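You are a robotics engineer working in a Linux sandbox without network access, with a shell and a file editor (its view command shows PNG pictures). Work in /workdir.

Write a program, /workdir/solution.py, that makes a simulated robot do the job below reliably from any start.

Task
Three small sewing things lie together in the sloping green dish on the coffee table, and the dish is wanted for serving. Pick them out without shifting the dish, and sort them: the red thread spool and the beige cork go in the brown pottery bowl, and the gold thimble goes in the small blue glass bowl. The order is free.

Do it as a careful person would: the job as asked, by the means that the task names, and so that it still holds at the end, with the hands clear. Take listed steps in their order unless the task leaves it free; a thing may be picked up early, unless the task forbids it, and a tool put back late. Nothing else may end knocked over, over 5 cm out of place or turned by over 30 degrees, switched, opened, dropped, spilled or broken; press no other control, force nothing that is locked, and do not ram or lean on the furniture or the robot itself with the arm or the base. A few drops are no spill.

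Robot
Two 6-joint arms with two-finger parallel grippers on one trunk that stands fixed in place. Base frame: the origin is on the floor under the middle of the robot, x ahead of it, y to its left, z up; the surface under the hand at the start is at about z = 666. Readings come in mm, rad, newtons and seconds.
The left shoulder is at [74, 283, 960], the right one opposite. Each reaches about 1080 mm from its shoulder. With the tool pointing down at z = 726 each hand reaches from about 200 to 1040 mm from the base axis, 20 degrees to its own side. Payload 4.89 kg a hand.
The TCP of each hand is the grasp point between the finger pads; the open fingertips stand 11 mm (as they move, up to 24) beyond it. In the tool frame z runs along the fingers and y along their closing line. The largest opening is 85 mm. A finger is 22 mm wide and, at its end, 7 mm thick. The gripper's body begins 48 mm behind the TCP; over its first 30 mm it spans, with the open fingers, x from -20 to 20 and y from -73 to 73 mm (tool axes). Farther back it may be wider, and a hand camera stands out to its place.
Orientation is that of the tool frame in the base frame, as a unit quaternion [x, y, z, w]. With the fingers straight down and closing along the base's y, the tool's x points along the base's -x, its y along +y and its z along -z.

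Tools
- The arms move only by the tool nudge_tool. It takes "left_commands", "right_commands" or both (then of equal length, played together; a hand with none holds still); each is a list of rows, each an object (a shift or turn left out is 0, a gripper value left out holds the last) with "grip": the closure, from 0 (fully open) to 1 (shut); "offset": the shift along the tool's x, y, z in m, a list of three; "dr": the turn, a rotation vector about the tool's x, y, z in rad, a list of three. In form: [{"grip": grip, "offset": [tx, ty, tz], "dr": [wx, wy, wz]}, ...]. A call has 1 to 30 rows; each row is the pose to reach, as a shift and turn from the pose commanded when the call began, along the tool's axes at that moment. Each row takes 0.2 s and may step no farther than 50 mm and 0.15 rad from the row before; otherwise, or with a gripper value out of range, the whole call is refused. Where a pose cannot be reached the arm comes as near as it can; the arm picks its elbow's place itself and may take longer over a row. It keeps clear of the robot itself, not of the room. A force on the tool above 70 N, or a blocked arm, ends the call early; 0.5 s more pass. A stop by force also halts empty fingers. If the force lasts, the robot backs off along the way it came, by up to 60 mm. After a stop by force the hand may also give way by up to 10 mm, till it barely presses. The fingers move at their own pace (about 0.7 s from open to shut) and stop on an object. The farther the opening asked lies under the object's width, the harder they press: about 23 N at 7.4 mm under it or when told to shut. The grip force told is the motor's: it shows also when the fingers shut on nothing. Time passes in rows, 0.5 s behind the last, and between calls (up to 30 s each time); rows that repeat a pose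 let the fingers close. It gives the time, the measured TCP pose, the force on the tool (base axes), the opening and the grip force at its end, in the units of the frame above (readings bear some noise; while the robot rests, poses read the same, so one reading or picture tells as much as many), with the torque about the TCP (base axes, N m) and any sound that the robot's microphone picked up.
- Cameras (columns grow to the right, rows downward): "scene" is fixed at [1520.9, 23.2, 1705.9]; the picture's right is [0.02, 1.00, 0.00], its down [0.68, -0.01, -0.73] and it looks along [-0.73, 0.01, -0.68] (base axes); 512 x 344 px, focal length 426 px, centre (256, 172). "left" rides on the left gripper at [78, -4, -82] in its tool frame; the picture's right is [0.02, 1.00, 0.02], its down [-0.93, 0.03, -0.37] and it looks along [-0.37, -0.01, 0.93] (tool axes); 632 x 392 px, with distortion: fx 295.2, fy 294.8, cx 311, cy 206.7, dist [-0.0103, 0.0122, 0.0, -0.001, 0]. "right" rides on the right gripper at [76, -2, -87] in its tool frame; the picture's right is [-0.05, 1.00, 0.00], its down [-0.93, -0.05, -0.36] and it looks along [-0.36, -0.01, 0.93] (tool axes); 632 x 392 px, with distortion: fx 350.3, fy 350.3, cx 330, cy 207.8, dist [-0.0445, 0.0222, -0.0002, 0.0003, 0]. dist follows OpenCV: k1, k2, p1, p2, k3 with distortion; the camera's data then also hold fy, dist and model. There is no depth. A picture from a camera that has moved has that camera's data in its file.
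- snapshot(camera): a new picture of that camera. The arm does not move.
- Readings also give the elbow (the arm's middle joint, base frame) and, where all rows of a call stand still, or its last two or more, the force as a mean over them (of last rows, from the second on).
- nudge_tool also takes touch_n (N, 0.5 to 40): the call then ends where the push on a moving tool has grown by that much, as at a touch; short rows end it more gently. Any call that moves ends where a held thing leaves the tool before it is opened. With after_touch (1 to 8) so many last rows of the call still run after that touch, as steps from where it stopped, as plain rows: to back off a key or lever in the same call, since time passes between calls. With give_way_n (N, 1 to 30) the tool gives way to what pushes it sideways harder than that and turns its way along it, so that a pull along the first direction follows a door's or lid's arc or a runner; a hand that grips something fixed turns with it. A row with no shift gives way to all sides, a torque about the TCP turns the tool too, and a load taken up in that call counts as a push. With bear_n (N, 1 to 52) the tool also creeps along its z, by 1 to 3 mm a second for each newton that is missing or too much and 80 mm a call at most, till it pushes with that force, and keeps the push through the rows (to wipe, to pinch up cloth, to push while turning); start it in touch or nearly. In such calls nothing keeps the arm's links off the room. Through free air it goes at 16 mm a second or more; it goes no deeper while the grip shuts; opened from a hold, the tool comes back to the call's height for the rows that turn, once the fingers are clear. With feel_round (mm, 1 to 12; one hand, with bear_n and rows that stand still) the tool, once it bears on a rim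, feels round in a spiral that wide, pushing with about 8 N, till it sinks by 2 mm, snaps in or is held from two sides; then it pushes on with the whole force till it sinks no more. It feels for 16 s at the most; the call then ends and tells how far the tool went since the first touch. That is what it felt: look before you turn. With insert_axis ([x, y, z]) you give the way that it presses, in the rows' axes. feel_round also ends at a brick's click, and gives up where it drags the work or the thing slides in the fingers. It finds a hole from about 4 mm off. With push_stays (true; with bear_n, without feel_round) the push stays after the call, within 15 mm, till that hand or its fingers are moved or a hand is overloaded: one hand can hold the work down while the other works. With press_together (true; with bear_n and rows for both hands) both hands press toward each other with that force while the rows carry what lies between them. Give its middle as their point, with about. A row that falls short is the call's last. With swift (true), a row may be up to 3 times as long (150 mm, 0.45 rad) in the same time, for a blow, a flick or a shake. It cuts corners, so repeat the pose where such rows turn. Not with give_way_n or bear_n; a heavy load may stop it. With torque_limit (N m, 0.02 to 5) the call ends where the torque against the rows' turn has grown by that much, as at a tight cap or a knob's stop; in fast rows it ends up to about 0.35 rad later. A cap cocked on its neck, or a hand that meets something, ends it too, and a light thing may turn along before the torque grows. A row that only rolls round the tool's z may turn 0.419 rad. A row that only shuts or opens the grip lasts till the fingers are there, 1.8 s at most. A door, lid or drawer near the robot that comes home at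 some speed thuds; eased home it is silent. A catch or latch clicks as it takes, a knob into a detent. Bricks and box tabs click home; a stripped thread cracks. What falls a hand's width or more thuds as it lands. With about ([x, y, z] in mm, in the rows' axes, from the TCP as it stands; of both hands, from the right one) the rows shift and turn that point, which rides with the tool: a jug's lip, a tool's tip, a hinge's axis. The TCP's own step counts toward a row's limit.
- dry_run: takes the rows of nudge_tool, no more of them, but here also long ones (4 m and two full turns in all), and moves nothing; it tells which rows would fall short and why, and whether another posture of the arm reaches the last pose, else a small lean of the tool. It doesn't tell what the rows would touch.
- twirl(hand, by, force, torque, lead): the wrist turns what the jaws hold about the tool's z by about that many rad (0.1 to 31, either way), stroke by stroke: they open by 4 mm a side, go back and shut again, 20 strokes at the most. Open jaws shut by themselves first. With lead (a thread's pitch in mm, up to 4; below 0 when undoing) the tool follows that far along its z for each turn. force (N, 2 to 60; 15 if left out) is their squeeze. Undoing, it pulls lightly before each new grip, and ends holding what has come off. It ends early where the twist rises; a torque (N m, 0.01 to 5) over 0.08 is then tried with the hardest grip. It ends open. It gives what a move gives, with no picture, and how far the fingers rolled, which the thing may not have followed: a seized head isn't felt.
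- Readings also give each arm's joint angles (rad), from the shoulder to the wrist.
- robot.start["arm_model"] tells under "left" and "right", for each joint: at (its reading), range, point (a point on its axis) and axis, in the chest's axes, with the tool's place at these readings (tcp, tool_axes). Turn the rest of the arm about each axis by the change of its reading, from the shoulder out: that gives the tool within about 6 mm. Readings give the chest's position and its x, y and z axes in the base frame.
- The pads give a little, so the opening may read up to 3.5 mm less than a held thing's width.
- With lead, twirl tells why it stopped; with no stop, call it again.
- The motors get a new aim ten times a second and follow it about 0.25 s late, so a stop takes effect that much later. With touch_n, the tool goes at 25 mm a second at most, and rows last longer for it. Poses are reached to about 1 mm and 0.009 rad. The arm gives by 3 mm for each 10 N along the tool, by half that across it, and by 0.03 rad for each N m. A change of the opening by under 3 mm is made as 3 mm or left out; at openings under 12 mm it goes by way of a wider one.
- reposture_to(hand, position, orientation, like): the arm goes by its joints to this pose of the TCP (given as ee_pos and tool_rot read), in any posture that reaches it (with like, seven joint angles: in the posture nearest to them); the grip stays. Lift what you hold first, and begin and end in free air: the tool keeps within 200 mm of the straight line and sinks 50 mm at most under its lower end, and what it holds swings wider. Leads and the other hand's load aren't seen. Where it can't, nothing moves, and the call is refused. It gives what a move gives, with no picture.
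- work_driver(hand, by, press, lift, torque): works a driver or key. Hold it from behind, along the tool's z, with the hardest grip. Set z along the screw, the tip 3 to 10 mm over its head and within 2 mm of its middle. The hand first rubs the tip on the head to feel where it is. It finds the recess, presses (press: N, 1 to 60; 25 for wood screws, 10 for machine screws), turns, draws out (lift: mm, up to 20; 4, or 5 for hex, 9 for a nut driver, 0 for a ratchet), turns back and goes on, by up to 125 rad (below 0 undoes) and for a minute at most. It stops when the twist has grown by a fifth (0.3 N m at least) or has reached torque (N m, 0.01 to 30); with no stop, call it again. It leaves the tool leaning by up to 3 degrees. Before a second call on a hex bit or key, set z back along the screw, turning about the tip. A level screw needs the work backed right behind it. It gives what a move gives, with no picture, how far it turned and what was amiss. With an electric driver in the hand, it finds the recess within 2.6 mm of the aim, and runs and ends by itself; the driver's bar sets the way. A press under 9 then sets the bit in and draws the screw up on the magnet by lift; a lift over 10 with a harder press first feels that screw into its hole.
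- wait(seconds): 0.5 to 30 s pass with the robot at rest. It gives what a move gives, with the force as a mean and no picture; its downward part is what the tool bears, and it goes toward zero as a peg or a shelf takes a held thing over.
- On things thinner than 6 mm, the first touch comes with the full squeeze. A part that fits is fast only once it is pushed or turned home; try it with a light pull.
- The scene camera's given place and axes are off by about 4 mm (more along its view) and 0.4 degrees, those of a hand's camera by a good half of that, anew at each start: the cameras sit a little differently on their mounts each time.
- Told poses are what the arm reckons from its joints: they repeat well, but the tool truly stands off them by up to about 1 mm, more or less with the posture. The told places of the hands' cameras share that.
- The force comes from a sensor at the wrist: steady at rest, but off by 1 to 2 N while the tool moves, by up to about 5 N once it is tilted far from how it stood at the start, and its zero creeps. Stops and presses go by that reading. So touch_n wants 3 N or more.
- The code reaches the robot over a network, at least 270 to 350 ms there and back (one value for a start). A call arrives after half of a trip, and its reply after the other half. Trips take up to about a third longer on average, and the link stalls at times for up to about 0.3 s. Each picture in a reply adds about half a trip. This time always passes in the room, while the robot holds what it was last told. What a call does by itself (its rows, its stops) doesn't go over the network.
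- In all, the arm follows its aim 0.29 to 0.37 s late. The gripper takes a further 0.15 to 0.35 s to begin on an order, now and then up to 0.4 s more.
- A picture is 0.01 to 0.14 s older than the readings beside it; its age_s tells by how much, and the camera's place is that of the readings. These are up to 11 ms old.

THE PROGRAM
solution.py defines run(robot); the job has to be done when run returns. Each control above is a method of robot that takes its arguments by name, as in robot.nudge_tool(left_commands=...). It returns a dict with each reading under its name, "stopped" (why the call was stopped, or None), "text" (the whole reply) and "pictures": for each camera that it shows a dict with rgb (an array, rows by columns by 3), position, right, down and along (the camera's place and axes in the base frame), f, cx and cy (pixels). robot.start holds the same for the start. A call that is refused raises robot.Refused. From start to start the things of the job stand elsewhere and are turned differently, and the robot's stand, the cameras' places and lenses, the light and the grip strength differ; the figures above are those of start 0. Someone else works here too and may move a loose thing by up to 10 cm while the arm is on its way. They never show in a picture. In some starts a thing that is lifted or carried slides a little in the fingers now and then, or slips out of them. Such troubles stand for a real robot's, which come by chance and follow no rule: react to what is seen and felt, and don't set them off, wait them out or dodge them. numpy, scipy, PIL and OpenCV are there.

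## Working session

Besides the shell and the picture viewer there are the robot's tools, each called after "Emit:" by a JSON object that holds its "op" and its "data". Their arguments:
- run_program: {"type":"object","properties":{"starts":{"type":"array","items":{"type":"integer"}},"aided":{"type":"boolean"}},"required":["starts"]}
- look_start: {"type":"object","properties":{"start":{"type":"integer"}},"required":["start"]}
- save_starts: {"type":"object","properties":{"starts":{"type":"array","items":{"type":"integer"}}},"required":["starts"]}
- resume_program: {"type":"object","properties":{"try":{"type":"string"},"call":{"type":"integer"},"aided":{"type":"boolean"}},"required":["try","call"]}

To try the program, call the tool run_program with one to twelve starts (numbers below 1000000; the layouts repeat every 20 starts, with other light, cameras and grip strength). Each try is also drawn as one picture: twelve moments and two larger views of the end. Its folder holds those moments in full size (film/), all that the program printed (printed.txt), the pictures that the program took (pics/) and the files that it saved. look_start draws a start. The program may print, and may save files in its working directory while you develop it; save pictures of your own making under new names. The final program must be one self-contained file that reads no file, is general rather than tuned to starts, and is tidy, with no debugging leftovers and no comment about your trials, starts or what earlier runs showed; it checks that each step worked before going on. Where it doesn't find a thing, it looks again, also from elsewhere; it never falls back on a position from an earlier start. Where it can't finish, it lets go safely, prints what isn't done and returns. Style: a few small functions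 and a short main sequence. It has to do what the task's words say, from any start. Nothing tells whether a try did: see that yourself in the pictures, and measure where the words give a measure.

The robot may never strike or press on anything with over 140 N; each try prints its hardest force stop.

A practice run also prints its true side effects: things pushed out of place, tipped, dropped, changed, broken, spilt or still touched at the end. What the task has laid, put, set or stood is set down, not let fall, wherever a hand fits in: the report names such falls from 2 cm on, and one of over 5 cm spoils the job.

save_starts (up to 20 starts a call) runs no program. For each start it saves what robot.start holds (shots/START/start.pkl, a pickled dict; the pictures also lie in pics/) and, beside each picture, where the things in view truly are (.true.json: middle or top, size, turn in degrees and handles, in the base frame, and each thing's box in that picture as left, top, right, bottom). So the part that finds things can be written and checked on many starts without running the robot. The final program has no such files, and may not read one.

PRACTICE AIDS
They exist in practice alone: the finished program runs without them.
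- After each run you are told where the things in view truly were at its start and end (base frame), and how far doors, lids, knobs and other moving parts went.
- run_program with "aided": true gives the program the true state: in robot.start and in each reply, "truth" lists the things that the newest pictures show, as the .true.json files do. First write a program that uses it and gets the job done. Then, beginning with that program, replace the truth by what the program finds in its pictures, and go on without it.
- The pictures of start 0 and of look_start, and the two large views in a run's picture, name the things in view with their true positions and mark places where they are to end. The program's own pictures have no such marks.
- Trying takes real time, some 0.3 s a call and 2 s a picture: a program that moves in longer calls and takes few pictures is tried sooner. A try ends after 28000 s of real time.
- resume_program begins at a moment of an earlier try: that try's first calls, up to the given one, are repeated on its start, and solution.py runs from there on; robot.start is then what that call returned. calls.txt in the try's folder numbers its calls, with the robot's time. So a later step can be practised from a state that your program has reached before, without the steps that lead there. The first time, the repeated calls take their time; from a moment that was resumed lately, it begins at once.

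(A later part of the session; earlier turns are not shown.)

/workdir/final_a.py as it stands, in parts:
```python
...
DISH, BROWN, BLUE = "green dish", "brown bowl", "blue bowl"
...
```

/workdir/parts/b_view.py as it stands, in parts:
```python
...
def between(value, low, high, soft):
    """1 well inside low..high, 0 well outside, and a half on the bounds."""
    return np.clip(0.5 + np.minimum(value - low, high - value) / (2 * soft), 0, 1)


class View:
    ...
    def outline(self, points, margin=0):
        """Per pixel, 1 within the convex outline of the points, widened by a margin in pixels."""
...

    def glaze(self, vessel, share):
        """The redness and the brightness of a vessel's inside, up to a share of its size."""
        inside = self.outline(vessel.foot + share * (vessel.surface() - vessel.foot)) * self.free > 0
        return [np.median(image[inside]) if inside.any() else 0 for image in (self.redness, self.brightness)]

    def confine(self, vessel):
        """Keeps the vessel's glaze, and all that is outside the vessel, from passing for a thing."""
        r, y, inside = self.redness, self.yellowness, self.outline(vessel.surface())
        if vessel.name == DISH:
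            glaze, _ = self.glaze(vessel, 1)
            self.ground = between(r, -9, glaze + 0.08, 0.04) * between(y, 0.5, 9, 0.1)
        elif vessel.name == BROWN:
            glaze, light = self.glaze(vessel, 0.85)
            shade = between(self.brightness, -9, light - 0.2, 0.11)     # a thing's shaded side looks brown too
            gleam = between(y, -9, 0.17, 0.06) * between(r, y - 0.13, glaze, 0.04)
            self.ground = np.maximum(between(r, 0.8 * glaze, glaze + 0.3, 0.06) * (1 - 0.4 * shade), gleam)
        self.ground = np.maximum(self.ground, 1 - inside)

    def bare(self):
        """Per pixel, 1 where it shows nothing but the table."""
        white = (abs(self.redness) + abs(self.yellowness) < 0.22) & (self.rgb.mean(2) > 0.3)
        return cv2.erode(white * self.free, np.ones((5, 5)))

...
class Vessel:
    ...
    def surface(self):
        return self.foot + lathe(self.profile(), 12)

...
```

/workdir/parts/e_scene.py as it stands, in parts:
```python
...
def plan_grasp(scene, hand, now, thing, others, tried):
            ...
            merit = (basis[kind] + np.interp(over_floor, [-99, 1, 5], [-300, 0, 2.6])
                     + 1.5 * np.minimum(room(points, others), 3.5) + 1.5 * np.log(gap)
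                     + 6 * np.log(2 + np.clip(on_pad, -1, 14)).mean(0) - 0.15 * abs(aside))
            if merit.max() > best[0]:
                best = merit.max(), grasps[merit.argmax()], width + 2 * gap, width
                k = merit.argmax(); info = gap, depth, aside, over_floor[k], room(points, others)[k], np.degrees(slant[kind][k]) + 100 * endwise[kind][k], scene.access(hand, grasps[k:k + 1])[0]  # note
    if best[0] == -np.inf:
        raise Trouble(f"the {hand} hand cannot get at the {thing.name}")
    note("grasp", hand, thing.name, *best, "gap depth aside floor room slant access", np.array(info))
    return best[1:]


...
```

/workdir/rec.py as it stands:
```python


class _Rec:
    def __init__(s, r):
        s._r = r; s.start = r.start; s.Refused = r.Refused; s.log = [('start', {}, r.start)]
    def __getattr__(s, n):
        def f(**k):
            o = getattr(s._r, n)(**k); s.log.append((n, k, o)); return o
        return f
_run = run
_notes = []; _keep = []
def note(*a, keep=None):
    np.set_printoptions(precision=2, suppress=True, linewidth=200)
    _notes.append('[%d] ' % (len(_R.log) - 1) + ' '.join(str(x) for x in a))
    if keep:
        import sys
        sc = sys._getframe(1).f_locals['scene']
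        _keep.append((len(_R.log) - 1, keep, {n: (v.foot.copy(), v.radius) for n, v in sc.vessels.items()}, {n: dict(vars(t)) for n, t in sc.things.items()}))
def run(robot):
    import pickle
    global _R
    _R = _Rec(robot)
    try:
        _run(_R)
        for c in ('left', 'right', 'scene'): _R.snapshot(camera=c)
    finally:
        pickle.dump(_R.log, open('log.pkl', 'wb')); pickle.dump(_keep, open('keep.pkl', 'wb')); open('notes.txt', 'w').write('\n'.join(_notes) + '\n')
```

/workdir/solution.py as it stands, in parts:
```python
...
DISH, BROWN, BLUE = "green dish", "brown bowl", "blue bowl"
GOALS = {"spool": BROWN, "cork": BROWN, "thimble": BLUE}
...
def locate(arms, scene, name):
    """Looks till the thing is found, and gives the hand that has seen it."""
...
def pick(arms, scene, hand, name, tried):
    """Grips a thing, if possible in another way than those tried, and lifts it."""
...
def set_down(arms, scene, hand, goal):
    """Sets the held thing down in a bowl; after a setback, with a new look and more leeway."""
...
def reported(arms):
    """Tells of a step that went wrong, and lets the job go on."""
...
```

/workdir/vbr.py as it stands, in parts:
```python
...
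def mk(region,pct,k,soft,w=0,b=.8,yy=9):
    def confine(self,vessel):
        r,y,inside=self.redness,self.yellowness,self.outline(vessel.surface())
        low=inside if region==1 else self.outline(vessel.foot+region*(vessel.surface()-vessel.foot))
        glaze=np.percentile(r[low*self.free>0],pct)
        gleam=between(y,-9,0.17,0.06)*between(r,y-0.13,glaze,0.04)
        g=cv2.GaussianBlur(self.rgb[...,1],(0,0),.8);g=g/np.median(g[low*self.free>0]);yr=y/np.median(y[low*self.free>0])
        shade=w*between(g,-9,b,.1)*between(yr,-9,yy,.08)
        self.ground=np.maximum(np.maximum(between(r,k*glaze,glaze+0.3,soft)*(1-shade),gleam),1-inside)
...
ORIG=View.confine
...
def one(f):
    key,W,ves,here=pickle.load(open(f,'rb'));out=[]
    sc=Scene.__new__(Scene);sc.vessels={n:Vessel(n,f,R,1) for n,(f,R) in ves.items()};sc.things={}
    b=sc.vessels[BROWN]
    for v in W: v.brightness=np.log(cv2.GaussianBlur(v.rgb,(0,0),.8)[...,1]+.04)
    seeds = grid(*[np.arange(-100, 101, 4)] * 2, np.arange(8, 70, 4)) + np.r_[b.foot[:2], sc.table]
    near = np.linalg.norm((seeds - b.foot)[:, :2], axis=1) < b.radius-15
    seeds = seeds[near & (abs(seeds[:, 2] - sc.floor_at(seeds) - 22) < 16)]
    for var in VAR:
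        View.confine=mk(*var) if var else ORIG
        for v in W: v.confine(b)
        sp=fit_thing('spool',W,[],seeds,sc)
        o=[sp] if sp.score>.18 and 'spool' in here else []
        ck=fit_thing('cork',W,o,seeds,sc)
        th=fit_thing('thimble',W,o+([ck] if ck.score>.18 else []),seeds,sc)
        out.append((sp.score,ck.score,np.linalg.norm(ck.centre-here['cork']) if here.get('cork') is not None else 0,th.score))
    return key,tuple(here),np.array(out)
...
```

```bash
cd /workdir && python - <<'E'
s=open('parts/b_view.py').read()
a=s.index("    def glaze(self");b=s.index("    def bare(self")
s=s[:a]+'''    def confine(self, vessel):
        """Keeps the vessel's glaze, and all that is outside the vessel, from passing for a thing."""
        share = SHARE if vessel.name == BROWN else 1      # that bowl is paler toward its rim
        inside = self.outline(vessel.foot + share * (vessel.surface() - vessel.foot))
        r, y, seen = self.redness, self.yellowness, inside * self.free > 0
        red, yellow, light = (np.median(image[seen]) if seen.any() else 0 for image in (r, y, self.brightness))
        if vessel.name == DISH:
            self.ground = between(r, -9, red + 0.08, 0.04) * between(y, 0.5, 9, 0.1)
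        elif vessel.name == BROWN:
            glaze = between(r, 0.8 * red, red + 0.3, 0.06) * between(y, -9, yellow + YY, 0.1)
            shade = between(self.brightness, -9, light - 0.2, 0.11)     # a thing's shaded side looks brown too
            gleam = between(y, -9, 0.17, 0.06) * between(r, y - 0.13, red, 0.04)
            self.ground = np.maximum(glaze * (1 - 0.4 * shade), gleam)
        self.ground = np.maximum(self.ground, 1 - inside)

'''+s[b:]
open('parts/b_view.py','w').write(s)
s=open('vbr.py').read()
s=s.replace("View.confine=mk(*var) if var else ORIG","M.SHARE,M.YY=var")
open('vbr.py','w').write(s)
E
time python vbr.py "[(.85,9),(.8,9),(.75,9),(.8,.35)]"
```

```text
(0.85, 9)
  cork true  0.35(019/301:0) 0.39(019/300:1) 0.43(018/252:86) 0.43(019/301:2) 0.44(018/240:88) 0.46(016/204:77)
  cork false 0.07(010/14:77) 0.06(015/14:61) 0.05(017/200:98) 0.05(016/213:46) 0.05(010/11:85) 0.05(009/2:44)
  spool true 0.44(015/5:156) 0.45(015/5:84) 0.47(016/215:45)  false 0.06(010/14:103) 0.01(015/9:36)
  err 13.12(016/204:77) 11.76(009/4:73) 9.98(018/245:86)
  thimble false 0.51(019/306:0) 0.51(019/309:1) 0.42(019/306:1) 0.31(019/309:0) 0.28(015/14:129) 0.27(015/14:61) 0.23(019/307:0) 0.21(010/14:77) 0.17(019/307:1) 0.17(018/241:59) 0.16(018/245:86) 0.16(018/249:87)
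(0.8, 9)
  cork true  0.38(019/301:0) 0.39(019/300:1) 0.43(018/252:86) 0.44(018/240:88) 0.46(017/223:146) 0.46(016/204:77)
  cork false 0.07(017/200:98) 0.07(010/11:85) 0.07(016/213:46) 0.06(009/2:44) 0.05(010/14:77) 0.05(015/14:61)
  spool true 0.45(015/5:156) 0.45(015/5:84) 0.47(016/215:45)  false 0.06(010/14:103) 0.01(015/9:36)
  err 12.65(016/204:77) 10.04(009/4:73) 8.30(017/200:147)
  thimble false 0.40(019/306:0) 0.32(019/309:1) 0.28(015/14:129) 0.27(019/306:1) 0.20(019/307:0) 0.16(018/241:59) 0.16(009/2:44) 0.16(018/245:86) 0.16(010/1:139) 0.16(018/249:87) 0.15(015/14:61) 0.15(019/309:0)
(0.75, 9)
  cork true  0.39(019/300:1) 0.39(019/301:0) 0.43(018/252:86) 0.44(018/240:88) 0.45(017/223:146) 0.46(016/204:77)
  cork false 0.06(010/11:85) 0.06(017/200:98) 0.06(016/213:46) 0.03(009/2:44) 0.01(010/14:77) 0.01(018/245:59)
  spool true 0.44(015/5:156) 0.45(015/5:84) 0.47(016/215:75)  false 0.09(010/14:103) 0.01(015/9:36)
  err 11.74(016/204:77) 10.13(009/4:73) 8.41(018/245:86)
  thimble false 0.26(015/14:129) 0.22(019/306:0) 0.19(009/2:72) 0.17(019/307:0) 0.16(018/241:59) 0.15(019/300:0) 0.15(018/249:87) 0.14(009/2:44) 0.13(009/4:45) 0.13(010/1:139) 0.12(018/248:86) 0.12(018/245:86)
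(0.8, 0.35)
  cork true  0.38(019/301:0) 0.39(019/300:1) 0.43(018/252:86) 0.44(018/240:88) 0.46(016/204:77) 0.46(017/223:146)
  cork false 0.07(017/200:98) 0.07(010/11:85) 0.07(016/213:46) 0.06(009/2:44) 0.05(010/14:77) 0.05(015/14:61)
  spool true 0.45(015/5:156) 0.45(015/5:84) 0.47(016/215:45)  false 0.06(010/14:103) 0.01(015/9:36)
  err 11.79(016/204:77) 10.92(009/4:73) 8.30(017/200:147)
  thimble false 0.40(019/306:0) 0.32(019/309:1) 0.28(015/14:129) 0.27(019/306:1) 0.19(019/307:0) 0.16(010/1:139) 0.16(018/241:59) 0.16(018/245:86) 0.16(018/249:87) 0.16(009/2:72) 0.16(015/14:61) 0.15(019/300:0)
real	7m32.751s
user	14m24.880s
sys	0m17.325s
```

```bash
cd /workdir && sed -i 's/share = SHARE if/share = 0.75 if/; s/yellow + YY/yellow + 0.3/' parts/b_view.py && cat > inj2.py <<'E'

_sort = sort_thing; _staged = []
def sort_thing(arms, scene, name):
    if name == "thimble" and not _staged:
        _staged.append(1)
        with reported(arms):
            GOALS[name] = BROWN
            hand = locate(arms, scene, name); pick(arms, scene, hand, name, []); set_down(arms, scene, hand, BROWN)
        GOALS[name] = BLUE
        note("STAGED")
    return _sort(arms, scene, name)
E
cat parts/*.py rec.py inj2.py > solution.py && python -c "import solution"
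```

```text
(no output)
```

Emit:
{"op": "run_program", "data": {"starts": [301,306,309,303,300], "aided": true}}

```text
start 301: the program ran to its end; ended at 411 s after 152 calls; force stops 0; side effects: none; picture: runs/020_start301/film.png
truly, at the start (base frame, mm): thread spool middle [782.0, -153.0, 700.0], turned 90.0 degrees; porridge bowl middle [371.0, -248.0, 702.0], turned 8.0 degrees; cork middle [818.0, -157.0, 693.0], turned 89.0 degrees; thimble middle [800.0, -134.0, 686.0], turned -174.0 degrees; tea light bowl middle [529.0, 222.0, 698.0], turned -138.0 degrees; pebble middle [701.0, 0.0, 684.0], turned 91.0 degrees; candlestick middle [883.0, 159.0, 765.0], turned 76.0 degrees; pebble middle [796.0, 4.0, 684.0], turned -156.0 degrees; glazed dish middle [800.0, -152.0, 694.0], turned 91.0 degrees; table lamp switch middle [925.0, -158.0, 741.0], turned to -0.0 degrees (shut 0.0, open 20.0)
truly, at the end (base frame, mm): thread spool middle [385.0, -246.0, 699.0], turned 89.0 degrees; porridge bowl middle [371.0, -249.0, 702.0], turned 8.0 degrees; cork middle [354.0, -239.0, 689.0], turned 93.0 degrees; thimble middle [528.0, 226.0, 686.0], turned 164.0 degrees; tea light bowl middle [529.0, 222.0, 698.0], turned -138.0 degrees
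truly, parts that move: table lamp switch turns from 0 (shut) to 20 (open) degrees: -0 at the start, -0 to -0 on the way, -0 at the end
The spool is in the brown bowl.
The cork is in the brown bowl.
The thimble is in the blue bowl.

start 306: the program ran to its end; ended at 661 s after 235 calls; force stops 0; side effects: none; picture: runs/020_start306/film.png
truly, at the start (base frame, mm): thread spool middle [716.0, -138.0, 633.0], turned 88.0 degrees; porridge bowl middle [517.0, -214.0, 631.0], turned 44.0 degrees; cork middle [743.0, -143.0, 623.0], turned 43.0 degrees; thimble middle [737.0, -119.0, 617.0], turned 154.0 degrees; tea light bowl middle [555.0, 211.0, 628.0], turned -13.0 degrees; candlestick middle [801.0, 200.0, 694.0], turned 104.0 degrees; pebble middle [682.0, 4.0, 614.0], turned 96.0 degrees; pebble middle [773.0, 85.0, 614.0], turned 129.0 degrees; glazed dish middle [727.0, -134.0, 624.0], turned 88.0 degrees; table lamp switch middle [839.0, -144.0, 666.0], turned to -0.0 degrees (shut 0.0, open 20.0); table lamp middle [924.0, -102.0, 806.0], turned 88.0 degrees
truly, at the end (base frame, mm): thread spool middle [531.0, -211.0, 622.0], turned 59.0 degrees; porridge bowl middle [517.0, -214.0, 631.0], turned 44.0 degrees; cork middle [506.0, -229.0, 619.0], turned 154.0 degrees; thimble middle [556.0, 204.0, 617.0], turned -128.0 degrees; tea light bowl middle [555.0, 211.0, 628.0], turned -13.0 degrees
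truly, parts that move: table lamp switch turns from 0 (shut) to 20 (open) degrees: -0 at the start, -0 to -0 on the way, -0 at the end
Trouble: the fingers met something on the way to the thimble
Trouble: the fingers met something on the way to the thimble
Trouble: the fingers met something on the way to the thimble
Trouble: the fingers met something on the way to the thimble
Trouble: the fingers met something on the way to the thimble
Trouble: the fingers met something on the way to the thimble
Trouble: the fingers met something on the way to the thimble
The spool is in the brown bowl.
The cork is in the brown bowl.
The thimble is in the blue bowl.

start 309: the program ran to its end; ended at 820 s after 295 calls; force stops 0; side effects: none; picture: runs/020_start309/film.png
truly, at the start (base frame, mm): thread spool middle [778.0, -108.0, 684.0], turned 94.0 degrees; porridge bowl middle [397.0, -182.0, 686.0], turned 131.0 degrees; cork middle [812.0, -107.0, 677.0], turned 96.0 degrees; thimble middle [797.0, -90.0, 671.0], turned 177.0 degrees; tea light bowl middle [577.0, 155.0, 682.0], turned -155.0 degrees; candlestick middle [869.0, 261.0, 746.0], turned 58.0 degrees; pebble middle [722.0, 119.0, 667.0], turned 158.0 degrees; pebble middle [779.0, 60.0, 667.0], turned 71.0 degrees
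truly, at the end (base frame, mm): thread spool middle [405.0, -168.0, 683.0], turned 101.0 degrees; porridge bowl middle [396.0, -187.0, 686.0], turned 129.0 degrees; cork middle [380.0, -197.0, 674.0], turned 169.0 degrees; thimble middle [427.0, -174.0, 675.0], turned -141.0 degrees; tea light bowl middle [577.0, 155.0, 682.0], turned -155.0 degrees
truly, parts that move: table lamp switch turns from 0 (shut) to 20 (open) degrees: -0 at the start, -0 to -0 on the way, -0 at the end
Trouble: the fingers met something on the way to the thimble
Trouble: the fingers met something on the way to the thimble
Trouble: the fingers met something on the way to the thimble
Trouble: the fingers met something on the way to the thimble
Trouble: the fingers met something on the way to the thimble
Trouble: the fingers met something on the way to the thimble
Trouble: the thimble has slipped out of the fingers
Trouble: the fingers met something on the way to the thimble
Trouble: the fingers met something on the way to the thimble
Trouble: the fingers met something on the way to the thimble
Trouble: the fingers met something on the way to the thimble
Trouble: the fingers met something on the way to the thimble
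Trouble: the fingers met something on the way to the thimble
Trouble: the fingers met something on the way to the thimble
The spool is in the brown bowl.
The cork is in the brown bowl.
Not done: the thimble was not seen in the blue bowl.

start 303: the program ran to its end; ended at 385 s after 149 calls; force stops 0; side effects: none; picture: runs/020_start303/film.png
truly, at the start (base frame, mm): thread spool middle [760.0, -81.0, 660.0], turned 112.0 degrees; porridge bowl middle [598.0, 241.0, 660.0], turned -45.0 degrees; cork middle [779.0, -99.0, 651.0], turned 179.0 degrees; thimble middle [769.0, -65.0, 645.0], turned -173.0 degrees; tea light bowl middle [506.0, 5.0, 656.0], turned 18.0 degrees; candlestick middle [824.0, 229.0, 717.0], turned 112.0 degrees; pebble middle [756.0, 160.0, 643.0], turned 175.0 degrees; pebble middle [668.0, 44.0, 643.0], turned 75.0 degrees; glazed dish middle [764.0, -86.0, 652.0], turned 94.0 degrees; table lamp switch middle [881.0, -83.0, 697.0], turned to -0.0 degrees (shut 0.0, open 20.0)
truly, at the end (base frame, mm): thread spool middle [606.0, 224.0, 650.0], turned 120.0 degrees; porridge bowl middle [598.0, 240.0, 660.0], turned -46.0 degrees; cork middle [586.0, 258.0, 653.0], turned 161.0 degrees; thimble middle [510.0, -2.0, 645.0], turned -38.0 degrees; tea light bowl middle [506.0, 5.0, 656.0], turned 18.0 degrees
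truly, parts that move: table lamp switch turns from 0 (shut) to 20 (open) degrees: -0 at the start, -0 to -0 on the way, -0 at the end
Trouble: the thimble has slipped out of the fingers
The spool is in the brown bowl.
The cork is in the brown bowl.
The thimble is in the blue bowl.

start 300: the program ran to its end; ended at 595 s after 216 calls; force stops 0; side effects: none; picture: runs/020_start300/film.png
truly, at the start (base frame, mm): thread spool middle [747.0, 155.0, 697.0], turned 174.0 degrees; porridge bowl middle [282.0, 216.0, 699.0], turned 104.0 degrees; cork middle [753.0, 190.0, 690.0], turned 176.0 degrees; thimble middle [729.0, 181.0, 683.0], turned 58.0 degrees; tea light bowl middle [904.0, -164.0, 695.0], turned -62.0 degrees; table lamp middle [719.0, 394.0, 893.0], turned 176.0 degrees; candlestick middle [448.0, 296.0, 762.0], turned 172.0 degrees; pebble middle [594.0, 104.0, 680.0], turned -137.0 degrees; table lamp switch middle [763.0, 298.0, 737.0], turned to -0.0 degrees (shut 0.0, open 20.0); glazed dish middle [748.0, 173.0, 690.0], turned 176.0 degrees; pebble middle [487.0, 201.0, 680.0], turned -92.0 degrees
truly, at the end (base frame, mm): thread spool middle [298.0, 204.0, 696.0], turned 163.0 degrees; porridge bowl middle [282.0, 215.0, 699.0], turned 105.0 degrees; cork middle [270.0, 237.0, 692.0], turned 52.0 degrees; thimble middle [916.0, -165.0, 683.0], turned -78.0 degrees; tea light bowl middle [904.0, -164.0, 695.0], turned -62.0 degrees
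truly, parts that move: table lamp switch turns from 0 (shut) to 20 (open) degrees: -0 at the start, -0 to -0 on the way, -0 at the end
Trouble: the fingers met something on the way to the thimble
Trouble: the fingers met something on the way to the thimble
Trouble: the fingers met something on the way to the thimble
Trouble: the fingers met something on the way to the thimble
Trouble: the fingers met something on the way to the thimble
The spool is in the brown bowl.
The cork is in the brown bowl.
The thimble is in the blue bowl.
```

```bash
cd /workdir && for s in 306 309 300; do echo "== $s"; sed -n '/STAGED/,$p' runs/020_start$s/notes.txt | grep -v "vessel\|inspect\|confirm" | sed 's/np.float64//g; s/array//g; s/Thing(name=//; s/gap depth aside floor room slant access//' | cut -c1-210 | head -32; done
```

```text
== 306
[108] STAGED
[114] found 'spool', centre=([ 528.03, -212.08,  621.45]), axis=([ 0.92, -0.37, -0.11]), diameter=(26.95262408279518), length=(39.50574747614538), score=(1.0539476432144033))
[114] found 'cork', centre=([ 503.7 , -230.53,  620.98]), axis=([-0.04, -0.05, -1.  ]), diameter=(24.92572972563239), length=(26.91087405141254), score=(0.3195755503303171))
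[114] found 'thimble', centre=([ 497.17, -203.68,  616.42]), axis=([ 0.72, -0.51, -0.47]), diameter=(18.83219405528538), length=(21.886674950727773), score=(0.6770287155046684))
[114] grasp right thimble 1.2229824584730373 [ 502.07 -206.51  636.22    2.62    0.45   -0.26] 28.83219405528538 18.83219405528538  [ 5.    4.    5.    1.05 -5.    5.03 60.  ]
[119] stopped stopped in row 5 (right hand): the force on the tool changed by as much as was asked; the commanded pose now lies on the row's line, as far along as the tool got 28.7 [-0.1, 0.9, 0.7]
[119] lowered [-16.63   8.79 -31.38] True
[119] TROUBLE the fingers met something on the way to the thimble
[126] found 'spool', centre=([ 528.7 , -212.41,  621.09]), axis=([-0.92,  0.39,  0.06]), diameter=(27.440496156962837), length=(39.25288220234603), score=(1.0355012609881666))
[126] found 'cork', centre=([ 504.68, -233.93,  623.3 ]), axis=([-0.45, -0.84, -0.31]), diameter=(25.08880427074592), length=(26.95300655041558), score=(0.30933233629131424))
[126] found 'thimble', centre=([ 497.43, -204.01,  616.27]), axis=([ 0.71, -0.52, -0.47]), diameter=(17.68425391427689), length=(21.827684832696047), score=(0.6728382631454163))
[126] grasp right thimble 0.4062382416900725 [ 502.35 -206.85  636.11    2.62    0.45   -0.26] 23.68425391427689 17.68425391427689  [ 3.    4.    5.    1.25 -3.22  5.28 60.  ]
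[131] stopped stopped in row 5 (right hand): the force on the tool changed by as much as was asked; the commanded pose now lies on the row's line, as far along as the tool got 24.1 [0.3, 1.1, 0.9]
[131] lowered [-15.25   9.25 -31.69] True
[131] TROUBLE the fingers met something on the way to the thimble
[139] found 'spool', centre=([ 529.13, -209.95,  620.83]), axis=([ 0.9 , -0.42, -0.1 ]), diameter=(27.05146110713122), length=(39.292150294647335), score=(1.05424087080077))
[139] found 'cork', centre=([ 506.47, -235.81,  624.6 ]), axis=([-0.19, -0.48, -0.86]), diameter=(25.063254825565103), length=(26.96478616244391), score=(0.31852726198292164))
[139] found 'thimble', centre=([ 499.31, -202.36,  616.69]), axis=([ 0.65, -0.39, -0.65]), diameter=(18.40132997570325), length=(21.938012763620947), score=(0.916771571880263))
[139] grasp left thimble 0.9589310408537273 [ 502.75 -204.34  637.9    -0.52    0.36   -0.21] 24.40132997570325 18.40132997570325  [ 3.    3.   -5.    1.41 -1.46  1.02 60.  ]
[144] stopped stopped in row 9 (left hand): the force on the tool changed by as much as was asked; the commanded pose now lies on the row's line, as far along as the tool got 24.4 [0.3, -0.5, -0.7]
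[144] lowered [-11.55   6.16 -29.9 ] True
[144] TROUBLE the fingers met something on the way to the thimble
[151] found 'spool', centre=([ 528.53, -209.04,  621.9 ]), axis=([ 0.9 , -0.43, -0.11]), diameter=(26.993131061374516), length=(39.627595855294), score=(1.0726267321518186))
[151] found 'cork', centre=([ 506.57, -234.32,  621.95]), axis=([-0.64, -0.7 ,  0.31]), diameter=(25.069844917370908), length=(27.021747719936972), score=(0.32121798384392497))
[151] found 'thimble', centre=([ 498.1 , -201.1 ,  617.06]), axis=([ 0.59, -0.49, -0.65]), diameter=(17.361414789078182), length=(21.490480109734197), score=(0.9196737843643081))
[151] grasp left thimble -2.5402540448922473 [ 501.55 -203.1   638.3    -0.52    0.36   -0.21] 27.361414789078182 17.361414789078182  [ 5.    3.   -5.    0.9  -0.81  7.4  60.  ]
[156] stopped stopped in row 16 (left hand): the force on the tool changed by as much as was asked; the commanded pose now lies on the row's line, as far along as the tool got 27.7 [0.1, -0.3, 0.8]
[156] lowered [ -7.55   3.5  -20.1 ] True
[156] TROUBLE the fingers met something on the way to the thimble
[163] found 'spool', centre=([ 528.95, -208.47,  621.79]), axis=([ 0.86, -0.5 , -0.1 ]), diameter=(27.079371251279877), length=(39.934755703093195), score=(1.0477190050384275))
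[163] found 'cork', centre=([ 507.6 , -227.81,  618.01]), axis=([-0.47, -0.87, -0.1 ]), diameter=(24.882946015491793), length=(27.11340968141492), score=(0.5084283154700892))
[163] found 'thimble', centre=([ 498.35, -200.31,  617.54]), axis=([ 0.63, -0.27, -0.73]), diameter=(18.970864186042476), length=(20.942171048177638), score=(0.9195636934828364))
== 309
[108] STAGED
[114] found 'spool', centre=([ 399.67, -178.85,  680.38]), axis=([-0.01,  0.04,  1.  ]), diameter=(30.18948303139855), length=(44.670107348290635), score=(0.42447659426472695))
[114] found 'cork', centre=([ 397.24, -212.45,  677.56]), axis=([-0.07, -0.71, -0.71]), diameter=(27.660751029585942), length=(30.013357497070317), score=(0.40855396108835434))
[114] found 'thimble', centre=([ 429.7 , -185.69,  670.24]), axis=([ 0.88, -0.28,  0.38]), diameter=(20.776825959778165), length=(24.905748649605567), score=(0.823972980902414))
[114] grasp right thimble 3.9444658329412627 [ 418.24 -184.45  688.37    2.79   -0.34   -0.02] 26.776825959778165 20.776825959778165  [ 3.    3.    5.    1.53 -2.8   4.15 60.  ]
[119] stopped stopped in row 9 (right hand): the force on the tool changed by as much as was asked; the commanded pose now lies on the row's line, as far along as the tool got 28.4 [0.4, -0.2, -0.5]
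[119] lowered [ 10.14   0.35 -29.23] True
[119] TROUBLE the fingers met something on the way to the thimble
[126] found 'spool', centre=([ 397.11, -179.56,  680.94]), axis=([-0.03,  0.06,  1.  ]), diameter=(30.245420320630505), length=(44.81083350227633), score=(0.47174188087887264))
[126] found 'cork', centre=([ 396.38, -212.8 ,  675.25]), axis=([ 0.21, -0.88,  0.42]), diameter=(27.822199212371096), length=(29.788547720688047), score=(0.4267064053829987))
[126] found 'thimble', centre=([ 424.74, -186.35,  665.14]), axis=([ 0.  , -0.99, -0.11]), diameter=(20.432952768135166), length=(25.329746389362693), score=(0.7370588884912596))
[126] grasp right thimble -7.087432288933774 [ 419.77 -185.47  688.77    2.97   -0.41    0.07] 31.329746389362693 25.329746389362693  [  3.     0.    -5.    -0.38  -0.24 111.99  50.59]
[131] stopped stopped in row 8 (right hand): the force on the tool changed by as much as was asked; the commanded pose now lies on the row's line, as far along as the tool got 31.7 [0.8, -0.5, 1.2]
[131] lowered [ 12.67  -2.67 -29.93] True
[131] TROUBLE the fingers met something on the way to the thimble
[139] found 'spool', centre=([ 397.02, -177.76,  680.  ]), axis=([ 0.03, -0.02, -1.  ]), diameter=(30.24657295541538), length=(45.13887644717397), score=(0.5132864198342793))
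[139] found 'cork', centre=([ 399.4 , -209.77,  677.14]), axis=([0.15, 0.72, 0.67]), diameter=(27.626445164714156), length=(29.612651381433114), score=(0.43909838784486077))
[139] found 'thimble', centre=([ 425.42, -179.5 ,  668.68]), axis=([ 0.19,  0.95, -0.26]), diameter=(21.012277611240357), length=(23.957330907909373), score=(0.5819672427858485))
[139] grasp left thimble -10.096640400485189 [ 416.52 -184.5   688.68   -1.57   -0.42   -0.  ] 27.012277611240357 21.012277611240357  [  3.     2.     5.     1.1  -11.28   3.9   60.  ]
[143] stopped stopped in row 16 (left hand): the force on the tool changed by as much as was asked; the commanded pose now lies on the row's line, as far along as the tool got 26.8 [0.1, 1.3, 1.5]
[143] lowered [ 21.12  -0.4  -45.52] True
[143] TROUBLE the fingers met something on the way to the thimble
[150] found 'spool', centre=([ 394.86, -176.45,  680.59]), axis=([-0.02,  0.01, -1.  ]), diameter=(30.3374406091555), length=(46.04303095862358), score=(0.5340910631501224))
[150] found 'cork', centre=([ 398.2 , -211.35,  677.68]), axis=([-0.03, -0.82, -0.57]), diameter=(27.839803751152985), length=(29.752139863837396), score=(0.4584922280344845))
[150] found 'thimble', centre=([ 424.11, -178.6 ,  666.65]), axis=([-0.22,  0.89, -0.41]), diameter=(20.998744730838055), length=(23.901047295191443), score=(0.8053963713345206))
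[150] grasp left thimble -10.29149649376331 [ 418.23 -186.86  688.85   -0.87   -0.39   -0.19] 26.998744730838055 20.998744730838055  [ 3.    0.    5.    0.39 -5.   12.71 60.  ]
[155] stopped stopped in row 27 (left hand): the force on the tool changed by as much as was asked; the commanded pose now lies on the row's line, as far along as the tool got 27.2 [-0.2, 1.5, 1.2]
[155] lowered [ 1.83  0.34 -4.15] True
[155] TROUBLE the fingers met something on the way to the thimble
[162] found 'spool', centre=([ 397.98, -170.45,  680.99]), axis=([-0.02, -0.01, -1.  ]), diameter=(30.10637393215788), length=(45.473510619629934), score=(0.5045814222605292))
[162] found 'cork', centre=([ 379.61, -195.79,  671.38]), axis=([0.46, 0.89, 0.04]), diameter=(27.950478148614867), length=(30.02501343537117), score=(0.5493021644490758))
[162] found 'thimble', centre=([ 422.37, -187.4 ,  669.06]), axis=([-0.48, -0.53, -0.7 ]), diameter=(20.785400418654802), length=(23.769839452363225), score=(0.8790469047462823))
== 300
[108] STAGED
[114] found 'spool', centre=([295.16, 201.32, 695.41]), axis=([ 0.05, -0.03, -1.  ]), diameter=(30.292302674846386), length=(45.615016368319516), score=(0.5331371614124364))
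[114] found 'cork', centre=([272.5 , 232.81, 686.78]), axis=([ 0.67, -0.71, -0.2 ]), diameter=(28.134307400329558), length=(30.355030890685715), score=(0.43530942133867223))
[114] found 'thimble', centre=([260.88, 208.19, 679.85]), axis=([-0.77, -0.62, -0.16]), diameter=(20.466854318586226), length=(24.55621690975506), score=(1.1006307921487637))
[114] grasp right thimble -0.1356206440585659 [264.38 206.7  701.43   0.52   0.16  -0.07] 26.466854318586226 20.466854318586226  [ 3.    2.    0.    1.2  -4.68 10.65 32.68]
[118] stopped stopped in row 15 (right hand): the force on the tool changed by as much as was asked; the commanded pose now lies on the row's line, as far along as the tool got 27.3 [-0.3, -0.6, 1.4]
[118] lowered [ -6.82   2.1  -43.57] True
[118] TROUBLE the fingers met something on the way to the thimble
[125] found 'spool', centre=([295.52, 201.19, 695.62]), axis=([ 0.04, -0.02, -1.  ]), diameter=(30.79415413969692), length=(44.99905493484576), score=(0.5853727603167691))
[125] found 'cork', centre=([269.03, 237.12, 687.28]), axis=([-0.93,  0.34,  0.16]), diameter=(27.783570312941553), length=(30.373225832794706), score=(0.390008533478665))
[125] found 'thimble', centre=([262.88, 209.98, 680.41]), axis=([-0.88, -0.47, -0.1 ]), diameter=(20.481575664874487), length=(26.030211547651458), score=(1.1667248975295814))
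[125] grasp right thimble -1.5957611243685559 [266.22 208.56 701.     0.52   0.16  -0.07] 36.481575664874484 20.481575664874487  [ 8.    3.    0.    1.63 -7.17  0.62 34.69]
[129] stopped stopped in row 16 (right hand): the force on the tool changed by as much as was asked; the commanded pose now lies on the row's line, as far along as the tool got 36.3 [0.1, -0.6, 1.7]
[129] lowered [ -6.38   2.56 -43.8 ] True
[129] TROUBLE the fingers met something on the way to the thimble
[136] found 'spool', centre=([295.57, 201.69, 695.48]), axis=([ 0.04, -0.  , -1.  ]), diameter=(30.14273121822153), length=(45.578640843106875), score=(0.5538236519942762))
[136] found 'cork', centre=([274.08, 233.65, 685.36]), axis=([-0.53,  0.83, -0.18]), diameter=(28.10289714713529), length=(30.13597678791154), score=(0.4220655832313231))
[136] found 'thimble', centre=([261.06, 208.51, 679.98]), axis=([-0.72, -0.68, -0.1 ]), diameter=(20.396113738029737), length=(25.301476302175374), score=(1.1430139799859331))
[136] grasp right thimble -1.8612524070979024 [264.4  207.08 700.58   0.52   0.16  -0.07] 26.396113738029737 20.396113738029737  [ 3.    3.    0.    1.24 -2.06 14.3  32.73]
[140] stopped stopped in row 16 (right hand): the force on the tool changed by as much as was asked; the commanded pose now lies on the row's line, as far along as the tool got 26.4 [0.0, 0.0, 1.5]
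[140] lowered [ -7.2    1.98 -44.42] True
[140] TROUBLE the fingers met something on the way to the thimble
[147] found 'spool', centre=([295.88, 201.9 , 694.91]), axis=([ 0.04, -0.01, -1.  ]), diameter=(30.107242712859094), length=(45.59951147116374), score=(0.5525682497462268))
[147] found 'cork', centre=([270.75, 233.34, 686.74]), axis=([ 0.02,  0.01, -1.  ]), diameter=(28.097505614635804), length=(30.126451979373925), score=(0.4089678663619821))
[147] found 'thimble', centre=([263.55, 209.38, 681.12]), axis=([ 0.79,  0.6 , -0.1 ]), diameter=(20.99914481168575), length=(25.61168294573666), score=(1.1385717933397361))
[147] grasp right thimble -4.027294854412732 [269.07 207.48 702.53   2.27   0.11   0.09] 31.61168294573666 25.61168294573666  [  3.     2.    -5.     0.63  -6.34 103.67  59.64]
[151] stopped stopped in row 15 (right hand): the force on the tool changed by as much as was asked; the commanded pose now lies on the row's line, as far along as the tool got 31.2 [0.0, 0.0, 1.0]
[151] lowered [ -4.23  -3.72 -41.47] True
[151] TROUBLE the fingers met something on the way to the thimble
[158] found 'spool', centre=([295.89, 201.03, 694.92]), axis=([-0.  , -0.05, -1.  ]), diameter=(30.824521392370993), length=(45.01821177641721), score=(0.5599374439836048))
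[158] found 'cork', centre=([274.69, 228.5 , 688.7 ]), axis=([ 0.24, -0.38, -0.89]), diameter=(28.089858644685503), length=(30.24764157306824), score=(0.37700600367364706))
[158] found 'thimble', centre=([265.28, 207.53, 680.47]), axis=([ 0.94, -0.32, -0.14]), diameter=(20.64098113869913), length=(25.813124684809758), score=(0.9949255937088063))
```

```bash
cd /workdir && cat rep.py tr.py
```

```text
import pickle,sys,re,numpy as np
from dev import TN
np.set_printoptions(precision=1,suppress=True,linewidth=200)
brief='-b' in sys.argv
for r in [a for a in sys.argv[1:] if a[0]!='-']:
    L=pickle.load(open(r+'/log.pkl','rb'));K=pickle.load(open(r+'/keep.pkl','rb'))
    H={}
    for j,(n,k,o) in enumerate(L):
        if n in('snapshot','start'):
            for t in o.get('truth',[]): H.setdefault(t['name'],[]).append((j,t))
    mv=[]
    for n in ('glazed dish','porridge bowl','tea light bowl','candlestick','table lamp'):
        if n in H:
            a,b=H[n][0][1],H[n][-1][1];d=np.linalg.norm(np.subtract(a['centre'],b['centre']));y=(b['yaw']-a['yaw']+180)%360-180
            if d or y or n=='glazed dish': mv.append('%s %.0fmm %ddeg@%d'%(n,d,y,H[n][-1][0]))
    print('==',r,len(L),'; '.join(mv))
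    out=[]
    for j,(holder,place,missing,nv),ves,th in K:
        s=''
        for n in missing:
            tt=[t for i,t in H.get(TN[n],[]) if i<=j]
            near=tt and np.linalg.norm((np.array(tt[-1]['centre'])-place)[:2])<(ves[holder][1] if holder else 70)
            if n in th:
                s+=' %s%.2f'%(n[0],th[n]['score'])
                if tt: s+='/%.0f'%np.linalg.norm(th[n]['centre']-tt[-1]['centre'])
            elif near: s+=' MISSED-'+n
            elif not tt: s+=' no-'+n
        out.append('%d:%s%s'%(j,str(holder)[:2],s))
    print('  ',' | '.join(out))
    line=''
    for l in open(r+'/notes.txt'):
        l=re.sub(r'np\.float(64|32)|[(),]','',l.strip());l=re.sub(r'(\d\.\d)\d+',r'\1',l);l=re.sub(' +',' ',l);w=l.replace('[',' ').replace(']',' ').split()
        if len(w)<2: continue
        if w[1]=='TROUBLE' or w[1]=='stray' or (w[1]=='stopped' and 'as much as was asked' not in l): line+='\n   !'+l[:230]
        if brief: continue
        if w[1]=='grasp': line+='\n   %s %s %s lean%.0f gdafrsa %s'%(w[0],w[2][0],w[3],np.degrees(np.hypot(float(w[9]),float(w[10]))),' '.join(w[-7:]))
        if w[1]=='lowered' and w[-1]=='True': line+=' touch%s'%w[4]
        if w[1]=='gripped': line+=' grip %s/%s'%(w[2],w[3])
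        if w[1]=='set': line+=' > lean%.0f fall %s free %s'%(np.degrees(np.hypot(float(w[7]),float(w[8]))),w[-3],w[-2])
        if w[1]=='confirm': line+=' c%s'%w[2]
        if w[1]=='release': line+=' rel %s'%w[2]
    if line: print(line[1:])
import json,pickle
def truth(i):
    out={}
    for c in ('scene','left','right'):
        for t in json.load(open(f'shots/{i}/pics/000_{c}.true.json'))['things']:
            out[(t['name'],tuple(t.get('centre',[])))]=t
    return list(out.values())
def start(i): return pickle.load(open(f'shots/{i}/start.pkl','rb'))
```

```bash
cd /workdir && python rep.py runs/020_start301 runs/020_start303 runs/020_start309 | cut -c1-420 | grep -v "met something"; python rep.py runs/018_* | grep -i -A2 "thimble lean" | grep -v "^--\|^==\| | " | cut -c1-150
```

```text
== runs/020_start301 153 glazed dish 0mm 0deg@144; porridge bowl 1mm 0deg@152
   38:gr s0.67/1 c0.83/1 t0.53/2 | 59:br s0.58/2 | 65:gr c0.82/1 t0.59/1 | 86:br s0.51/1 c0.67/2 | 92:gr t0.66/3 | 113:br s0.47/1 c0.68/4 t0.97/0 | 132:bl t0.53/1 | 138:br s0.51/1 c0.59/2 | 144:br s0.50/1 c0.60/1 | 148:bl t0.59/1
   38 r spool lean18 gdafrsa 8. 7. 0. 5.2 3.9 1.7 35.9 grip 29.1/29.9 > lean0 fall 0. free 20. c3.4 touch-3.5 c3.4 rel 29.1
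   65 r cork lean24 gdafrsa 5. 10. 5. 3.9 7.3 0.7 34.1 grip 26.0/28.0 > lean0 fall 5.4 free 10.3 c1.5 touch-1.9 c3.4 rel 26.0
   92 r thimble lean29 gdafrsa 8. 5. 5. 0.9 20. 9.8 23.7 grip 18.8/19.5 > lean0 fall 6.4 free 2.3 c0.6 c2.8 rel 18.8
   113 r thimble lean13 gdafrsa 3. 1. 0. 0.4 -1.0 6.2 60. grip 18.4/19.8 > lean0 fall 0. free 20. c2.0 c4.4 rel 18.4
== runs/020_start303 150 glazed dish 1mm 0deg@144; porridge bowl 1mm -1deg@149
   38:gr s0.82/4 c0.68/2 t0.19/6 | 61:br s1.01/3 | 67:gr c0.81/1 t0.59/1 | 88:br s1.07/2 c0.57/4 | 94:gr t0.61/1 | 109:gr t0.58/1 | 128:bl t0.42/3 | 134:br s1.07/2 c0.57/5 | 140:br s1.05/2 c0.58/2 | 144:bl t0.42/2
   38 r spool lean24 gdafrsa 3. 7. 0. 1.2 4.6 107.2 31.1 touch-1.4 grip 41.9/41.7 > lean0 fall 0.2 free 20. c2.8 c2.3 rel 41.9
   67 l cork lean29 gdafrsa 5. 10. 0. 2. 4.9 0.7 23.8 grip 24.8/26.4 > lean0 fall 0. free 7.3 c0.9 touch-4.8 c0.9 rel 24.8
   94 l thimble lean26 gdafrsa 3. 4. 5. 1.7 20. 14.5 27.7 grip 16.0/17.8
   ![102] stopped stopped in row 6 left hand: the held thing left the tool; the commanded pose is now the measured one 0.0 [1.6 1.3 0.5]
   ![102] TROUBLE the thimble has slipped out of the fingers
   109 l thimble lean26 gdafrsa 8. 4. 5. 1.2 20. 3.5 27.0 grip 15.7/17.7 > lean6 fall 0. free 20. c1.4 touch-2.9 c3.8 rel 15.7
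== runs/020_start309 296 glazed dish 1mm 0deg@289; porridge bowl 5mm -2deg@295
   39:gr s0.58/2 c0.66/1 t0.35/4 | 60:br s0.51/1 | 66:gr c0.77/3 t0.58/2 | 87:br s0.49/2 c0.46/3 | 93:gr t0.59/3 | 114:br s0.42/3 c0.41/4 t0.82/6 | 126:br s0.47/2 c0.43/6 t0.74/7 | 139:br s0.51/3 c0.44/4 t0.58/6 | 150:br s0.53/3 c0.46/4 t0.81/8 | 162:br s0.50/2 c0.55/3 t0.88/3 | 174:br s0.47/3 c0.47/3 t0.81/6 | 186:br s0.45/2 c0.58/3 t0.69/5 | 202:br s0.42/3 c0.49/4 t0.89/2 | 208:br s0.47/2 c0.56/6 t0.70/5 | 214:br s
   39 r spool lean23 gdafrsa 8. 10. 0. 4.2 3.7 0.1 48.6 grip 29.2/30.0 > lean0 fall 0. free 20. c1.5 touch-2.8 c0.9 rel 28.4
   66 r cork lean24 gdafrsa 5. 7. 5. 4.9 3.7 0.3 28.3 grip 25.9/27.8 > lean6 fall 7.5 free 2.3 c0.9 touch-3.0 c5.3 rel 25.2
   93 r thimble lean24 gdafrsa 5. 6. 5. 1.5 20. 3.2 30.4 grip 20.0/20.2 > lean0 fall 8.8 free 8.7 c0.9 touch-3.7 c2.7 rel 20.0
   114 r thimble lean17 gdafrsa 3. 3. 5. 1.5 -2.8 4.1 60. touch-29.2
   126 r thimble lean23 gdafrsa 3. 0. -5. -0.3 -0.2 111.9 50.5 touch-29.9
   139 l thimble lean23 gdafrsa 3. 2. 5. 1.1 -11.2 3.9 60. touch-45.5
   150 l thimble lean18 gdafrsa 3. 0. 5. 0.3 -5. 12.7 60. touch-4.1
   162 l thimble lean23 gdafrsa 3. 3. -5. 1.6 -10.2 3.5 60. touch-45.2
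   174 r thimble lean23 gdafrsa 3. 0. -5. 0.9 -4.8 5.4 40.3 touch-21.4
   186 r thimble lean13 gdafrsa 3. 2. -5. 0.9 2.5 114.7 60. touch-1.6 grip 17.6/24.7
   ![195] stopped stopped in row 5 right hand: the held thing left the tool; the commanded pose is now the measured one 0.0 [0.0 0.1 -1.2]
   ![195] TROUBLE the thimble has slipped out of the fingers
   214 r thimble lean21 gdafrsa 3. 1. 5. 1.1 -4.4 102.7 60. touch-26.0
   226 r thimble lean13 gdafrsa 3. 1. 5. 0.9 -3.4 105.4 60. touch-29.0
   239 l thimble lean13 gdafrsa 3. 1. 5. 1.6 -2.8 103.6 60. touch-28.5
   251 l thimble lean33 gdafrsa 5. 2. 0. 1.2 -11.0 1.9 60. touch-35.8
   262 l thimble lean35 gdafrsa 3. 2. -5. 1.7 -5.0 105.3 32.3 touch-29.1
   275 r thimble lean23 gdafrsa 3. 5. -5. 0.9 -11.8 4.1 34.9 touch-43.7
   286 r thimble lean23 gdafrsa 5. 2. -5. 1.7 -12.6 3.7 32.6 touch-41.4
   94 r thimble lean16 gdafrsa 8. 1.5 0. 0.8 20. 2.9 20.3 grip 15.7/19.3
   ![101] stopped stopped in row 3 right hand: the held thing left the tool; the commanded pose is now the measured one 0.0 [0.7 -1.8 2.1]
   ![101] TROUBLE the thimble has slipped out of the fingers
   138 r thimble lean18 gdafrsa 8. 0. 5. 0.6 20. 102.2 35.9 grip 24.1/24.0 > lean6 fall 0.5 free 20. c0.0 c4.0 rel 24.1
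   92 r thimble lean29 gdafrsa 8. 4.5 5. 1.7 20. 9.1 27.4 grip 17.2/19.7 > lean0 fall 0. free 20. c3.1 touch-4.3 c5.1 rel 17.2
   94 l thimble lean42 gdafrsa 5. 0. -5. 0.8 20. 8.7 18.9 grip 16.4/17.2 > lean0 fall 0.1 free 20. c1.4 touch-2.1 c5.0 rel 16.4
   92 r thimble lean23 gdafrsa 8. 0. 5. 1.0 20. 104.2 45.3 grip 22.8/24.0 > lean0 fall 1.1 free 20. c2.3
   ![103] stopped stopped in row 14 right hand: the held thing left the tool; the commanded pose is now the measured one 0.0 [0.2 0.0 0.2]
   ![103] TROUBLE the thimble has slipped out of the fingers
   92 r thimble lean26 gdafrsa 8. 4.5 5. 0.8 20. 1.5 23.5 grip 18.4/18.6 > lean0 fall 0.2 free 20. c2.2 touch-1.5 c4.2 rel 18.4
   92 r thimble lean29 gdafrsa 8. 4.5 5. 2.3 20. 1.2 35.1 grip 18.9/20.1 > lean0 fall 1.5 free 20. c1.2 touch-1.6 c2.9 rel 18.9
   93 r thimble lean24 gdafrsa 5. 4.5 5. 2.3 20. 3.6 35.4 grip 19.5/19.8 > lean0 fall 1.5 free 20.
   ![102] stopped stopped in row 12 right hand: the held thing left the tool; the commanded pose is now the measured one 0.0 [-0.1 0.1 0.0]
   ![102] TROUBLE the thimble has slipped out of the fingers
   108 r thimble lean0 gdafrsa 8. 6.5 0. 2.3 20. 2.4 60. grip 19.5/18.9 > lean0 fall 4.8 free 20. c0.4 c2.8 rel 19.2
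   96 l thimble lean42 gdafrsa 8. 1.5 -5. 1.1 20. 2.6 25.8 grip 16.1/17.5
   ![104] stopped stopped in row 9 left hand: the held thing left the tool; the commanded pose is now the measured one 0.0 [-2.2 0.0 -3.4]
   ![104] TROUBLE the thimble has slipped out of the fingers
   111 l thimble lean17 gdafrsa 5. 1.5 5. 0.8 20. 111.9 26.0 grip 24.7/21.4
   ![122] stopped stopped in row 8 left hand: the held thing left the tool; the commanded pose is now the measured one 0.0 [0.9 0.9 0.1]
   ![122] TROUBLE the thimble has slipped out of the fingers
   92 r thimble lean26 gdafrsa 8. 6.5 5. 1.2 20. 3.4 32.0 grip 20.3/20.3 > lean0 fall 2.0 free 20. c1.8 touch-1.9 c3.5 rel 20.3
   92 l thimble lean29 gdafrsa 8. 4.5 5. 1.3 20. 0.1 17.7 grip 18.0/19.0 > lean6 fall 1.2 free 20. c4.3 c6.0 rel 18.0
   190 r thimble lean24 gdafrsa 8. 6.5 5. 0.8 20. 1.2 17.7 grip 20.4/20.1 > lean0 fall 0.7 free 20. c2.4 touch-2.4 c5.0 rel 20.4
   92 r thimble lean29 gdafrsa 8. 6.5 0. 1.0 20. 0. 27.2 grip 17.5/18.1 > lean0 fall 1.3 free 20. c0.3 c2.2 rel 17.5
```

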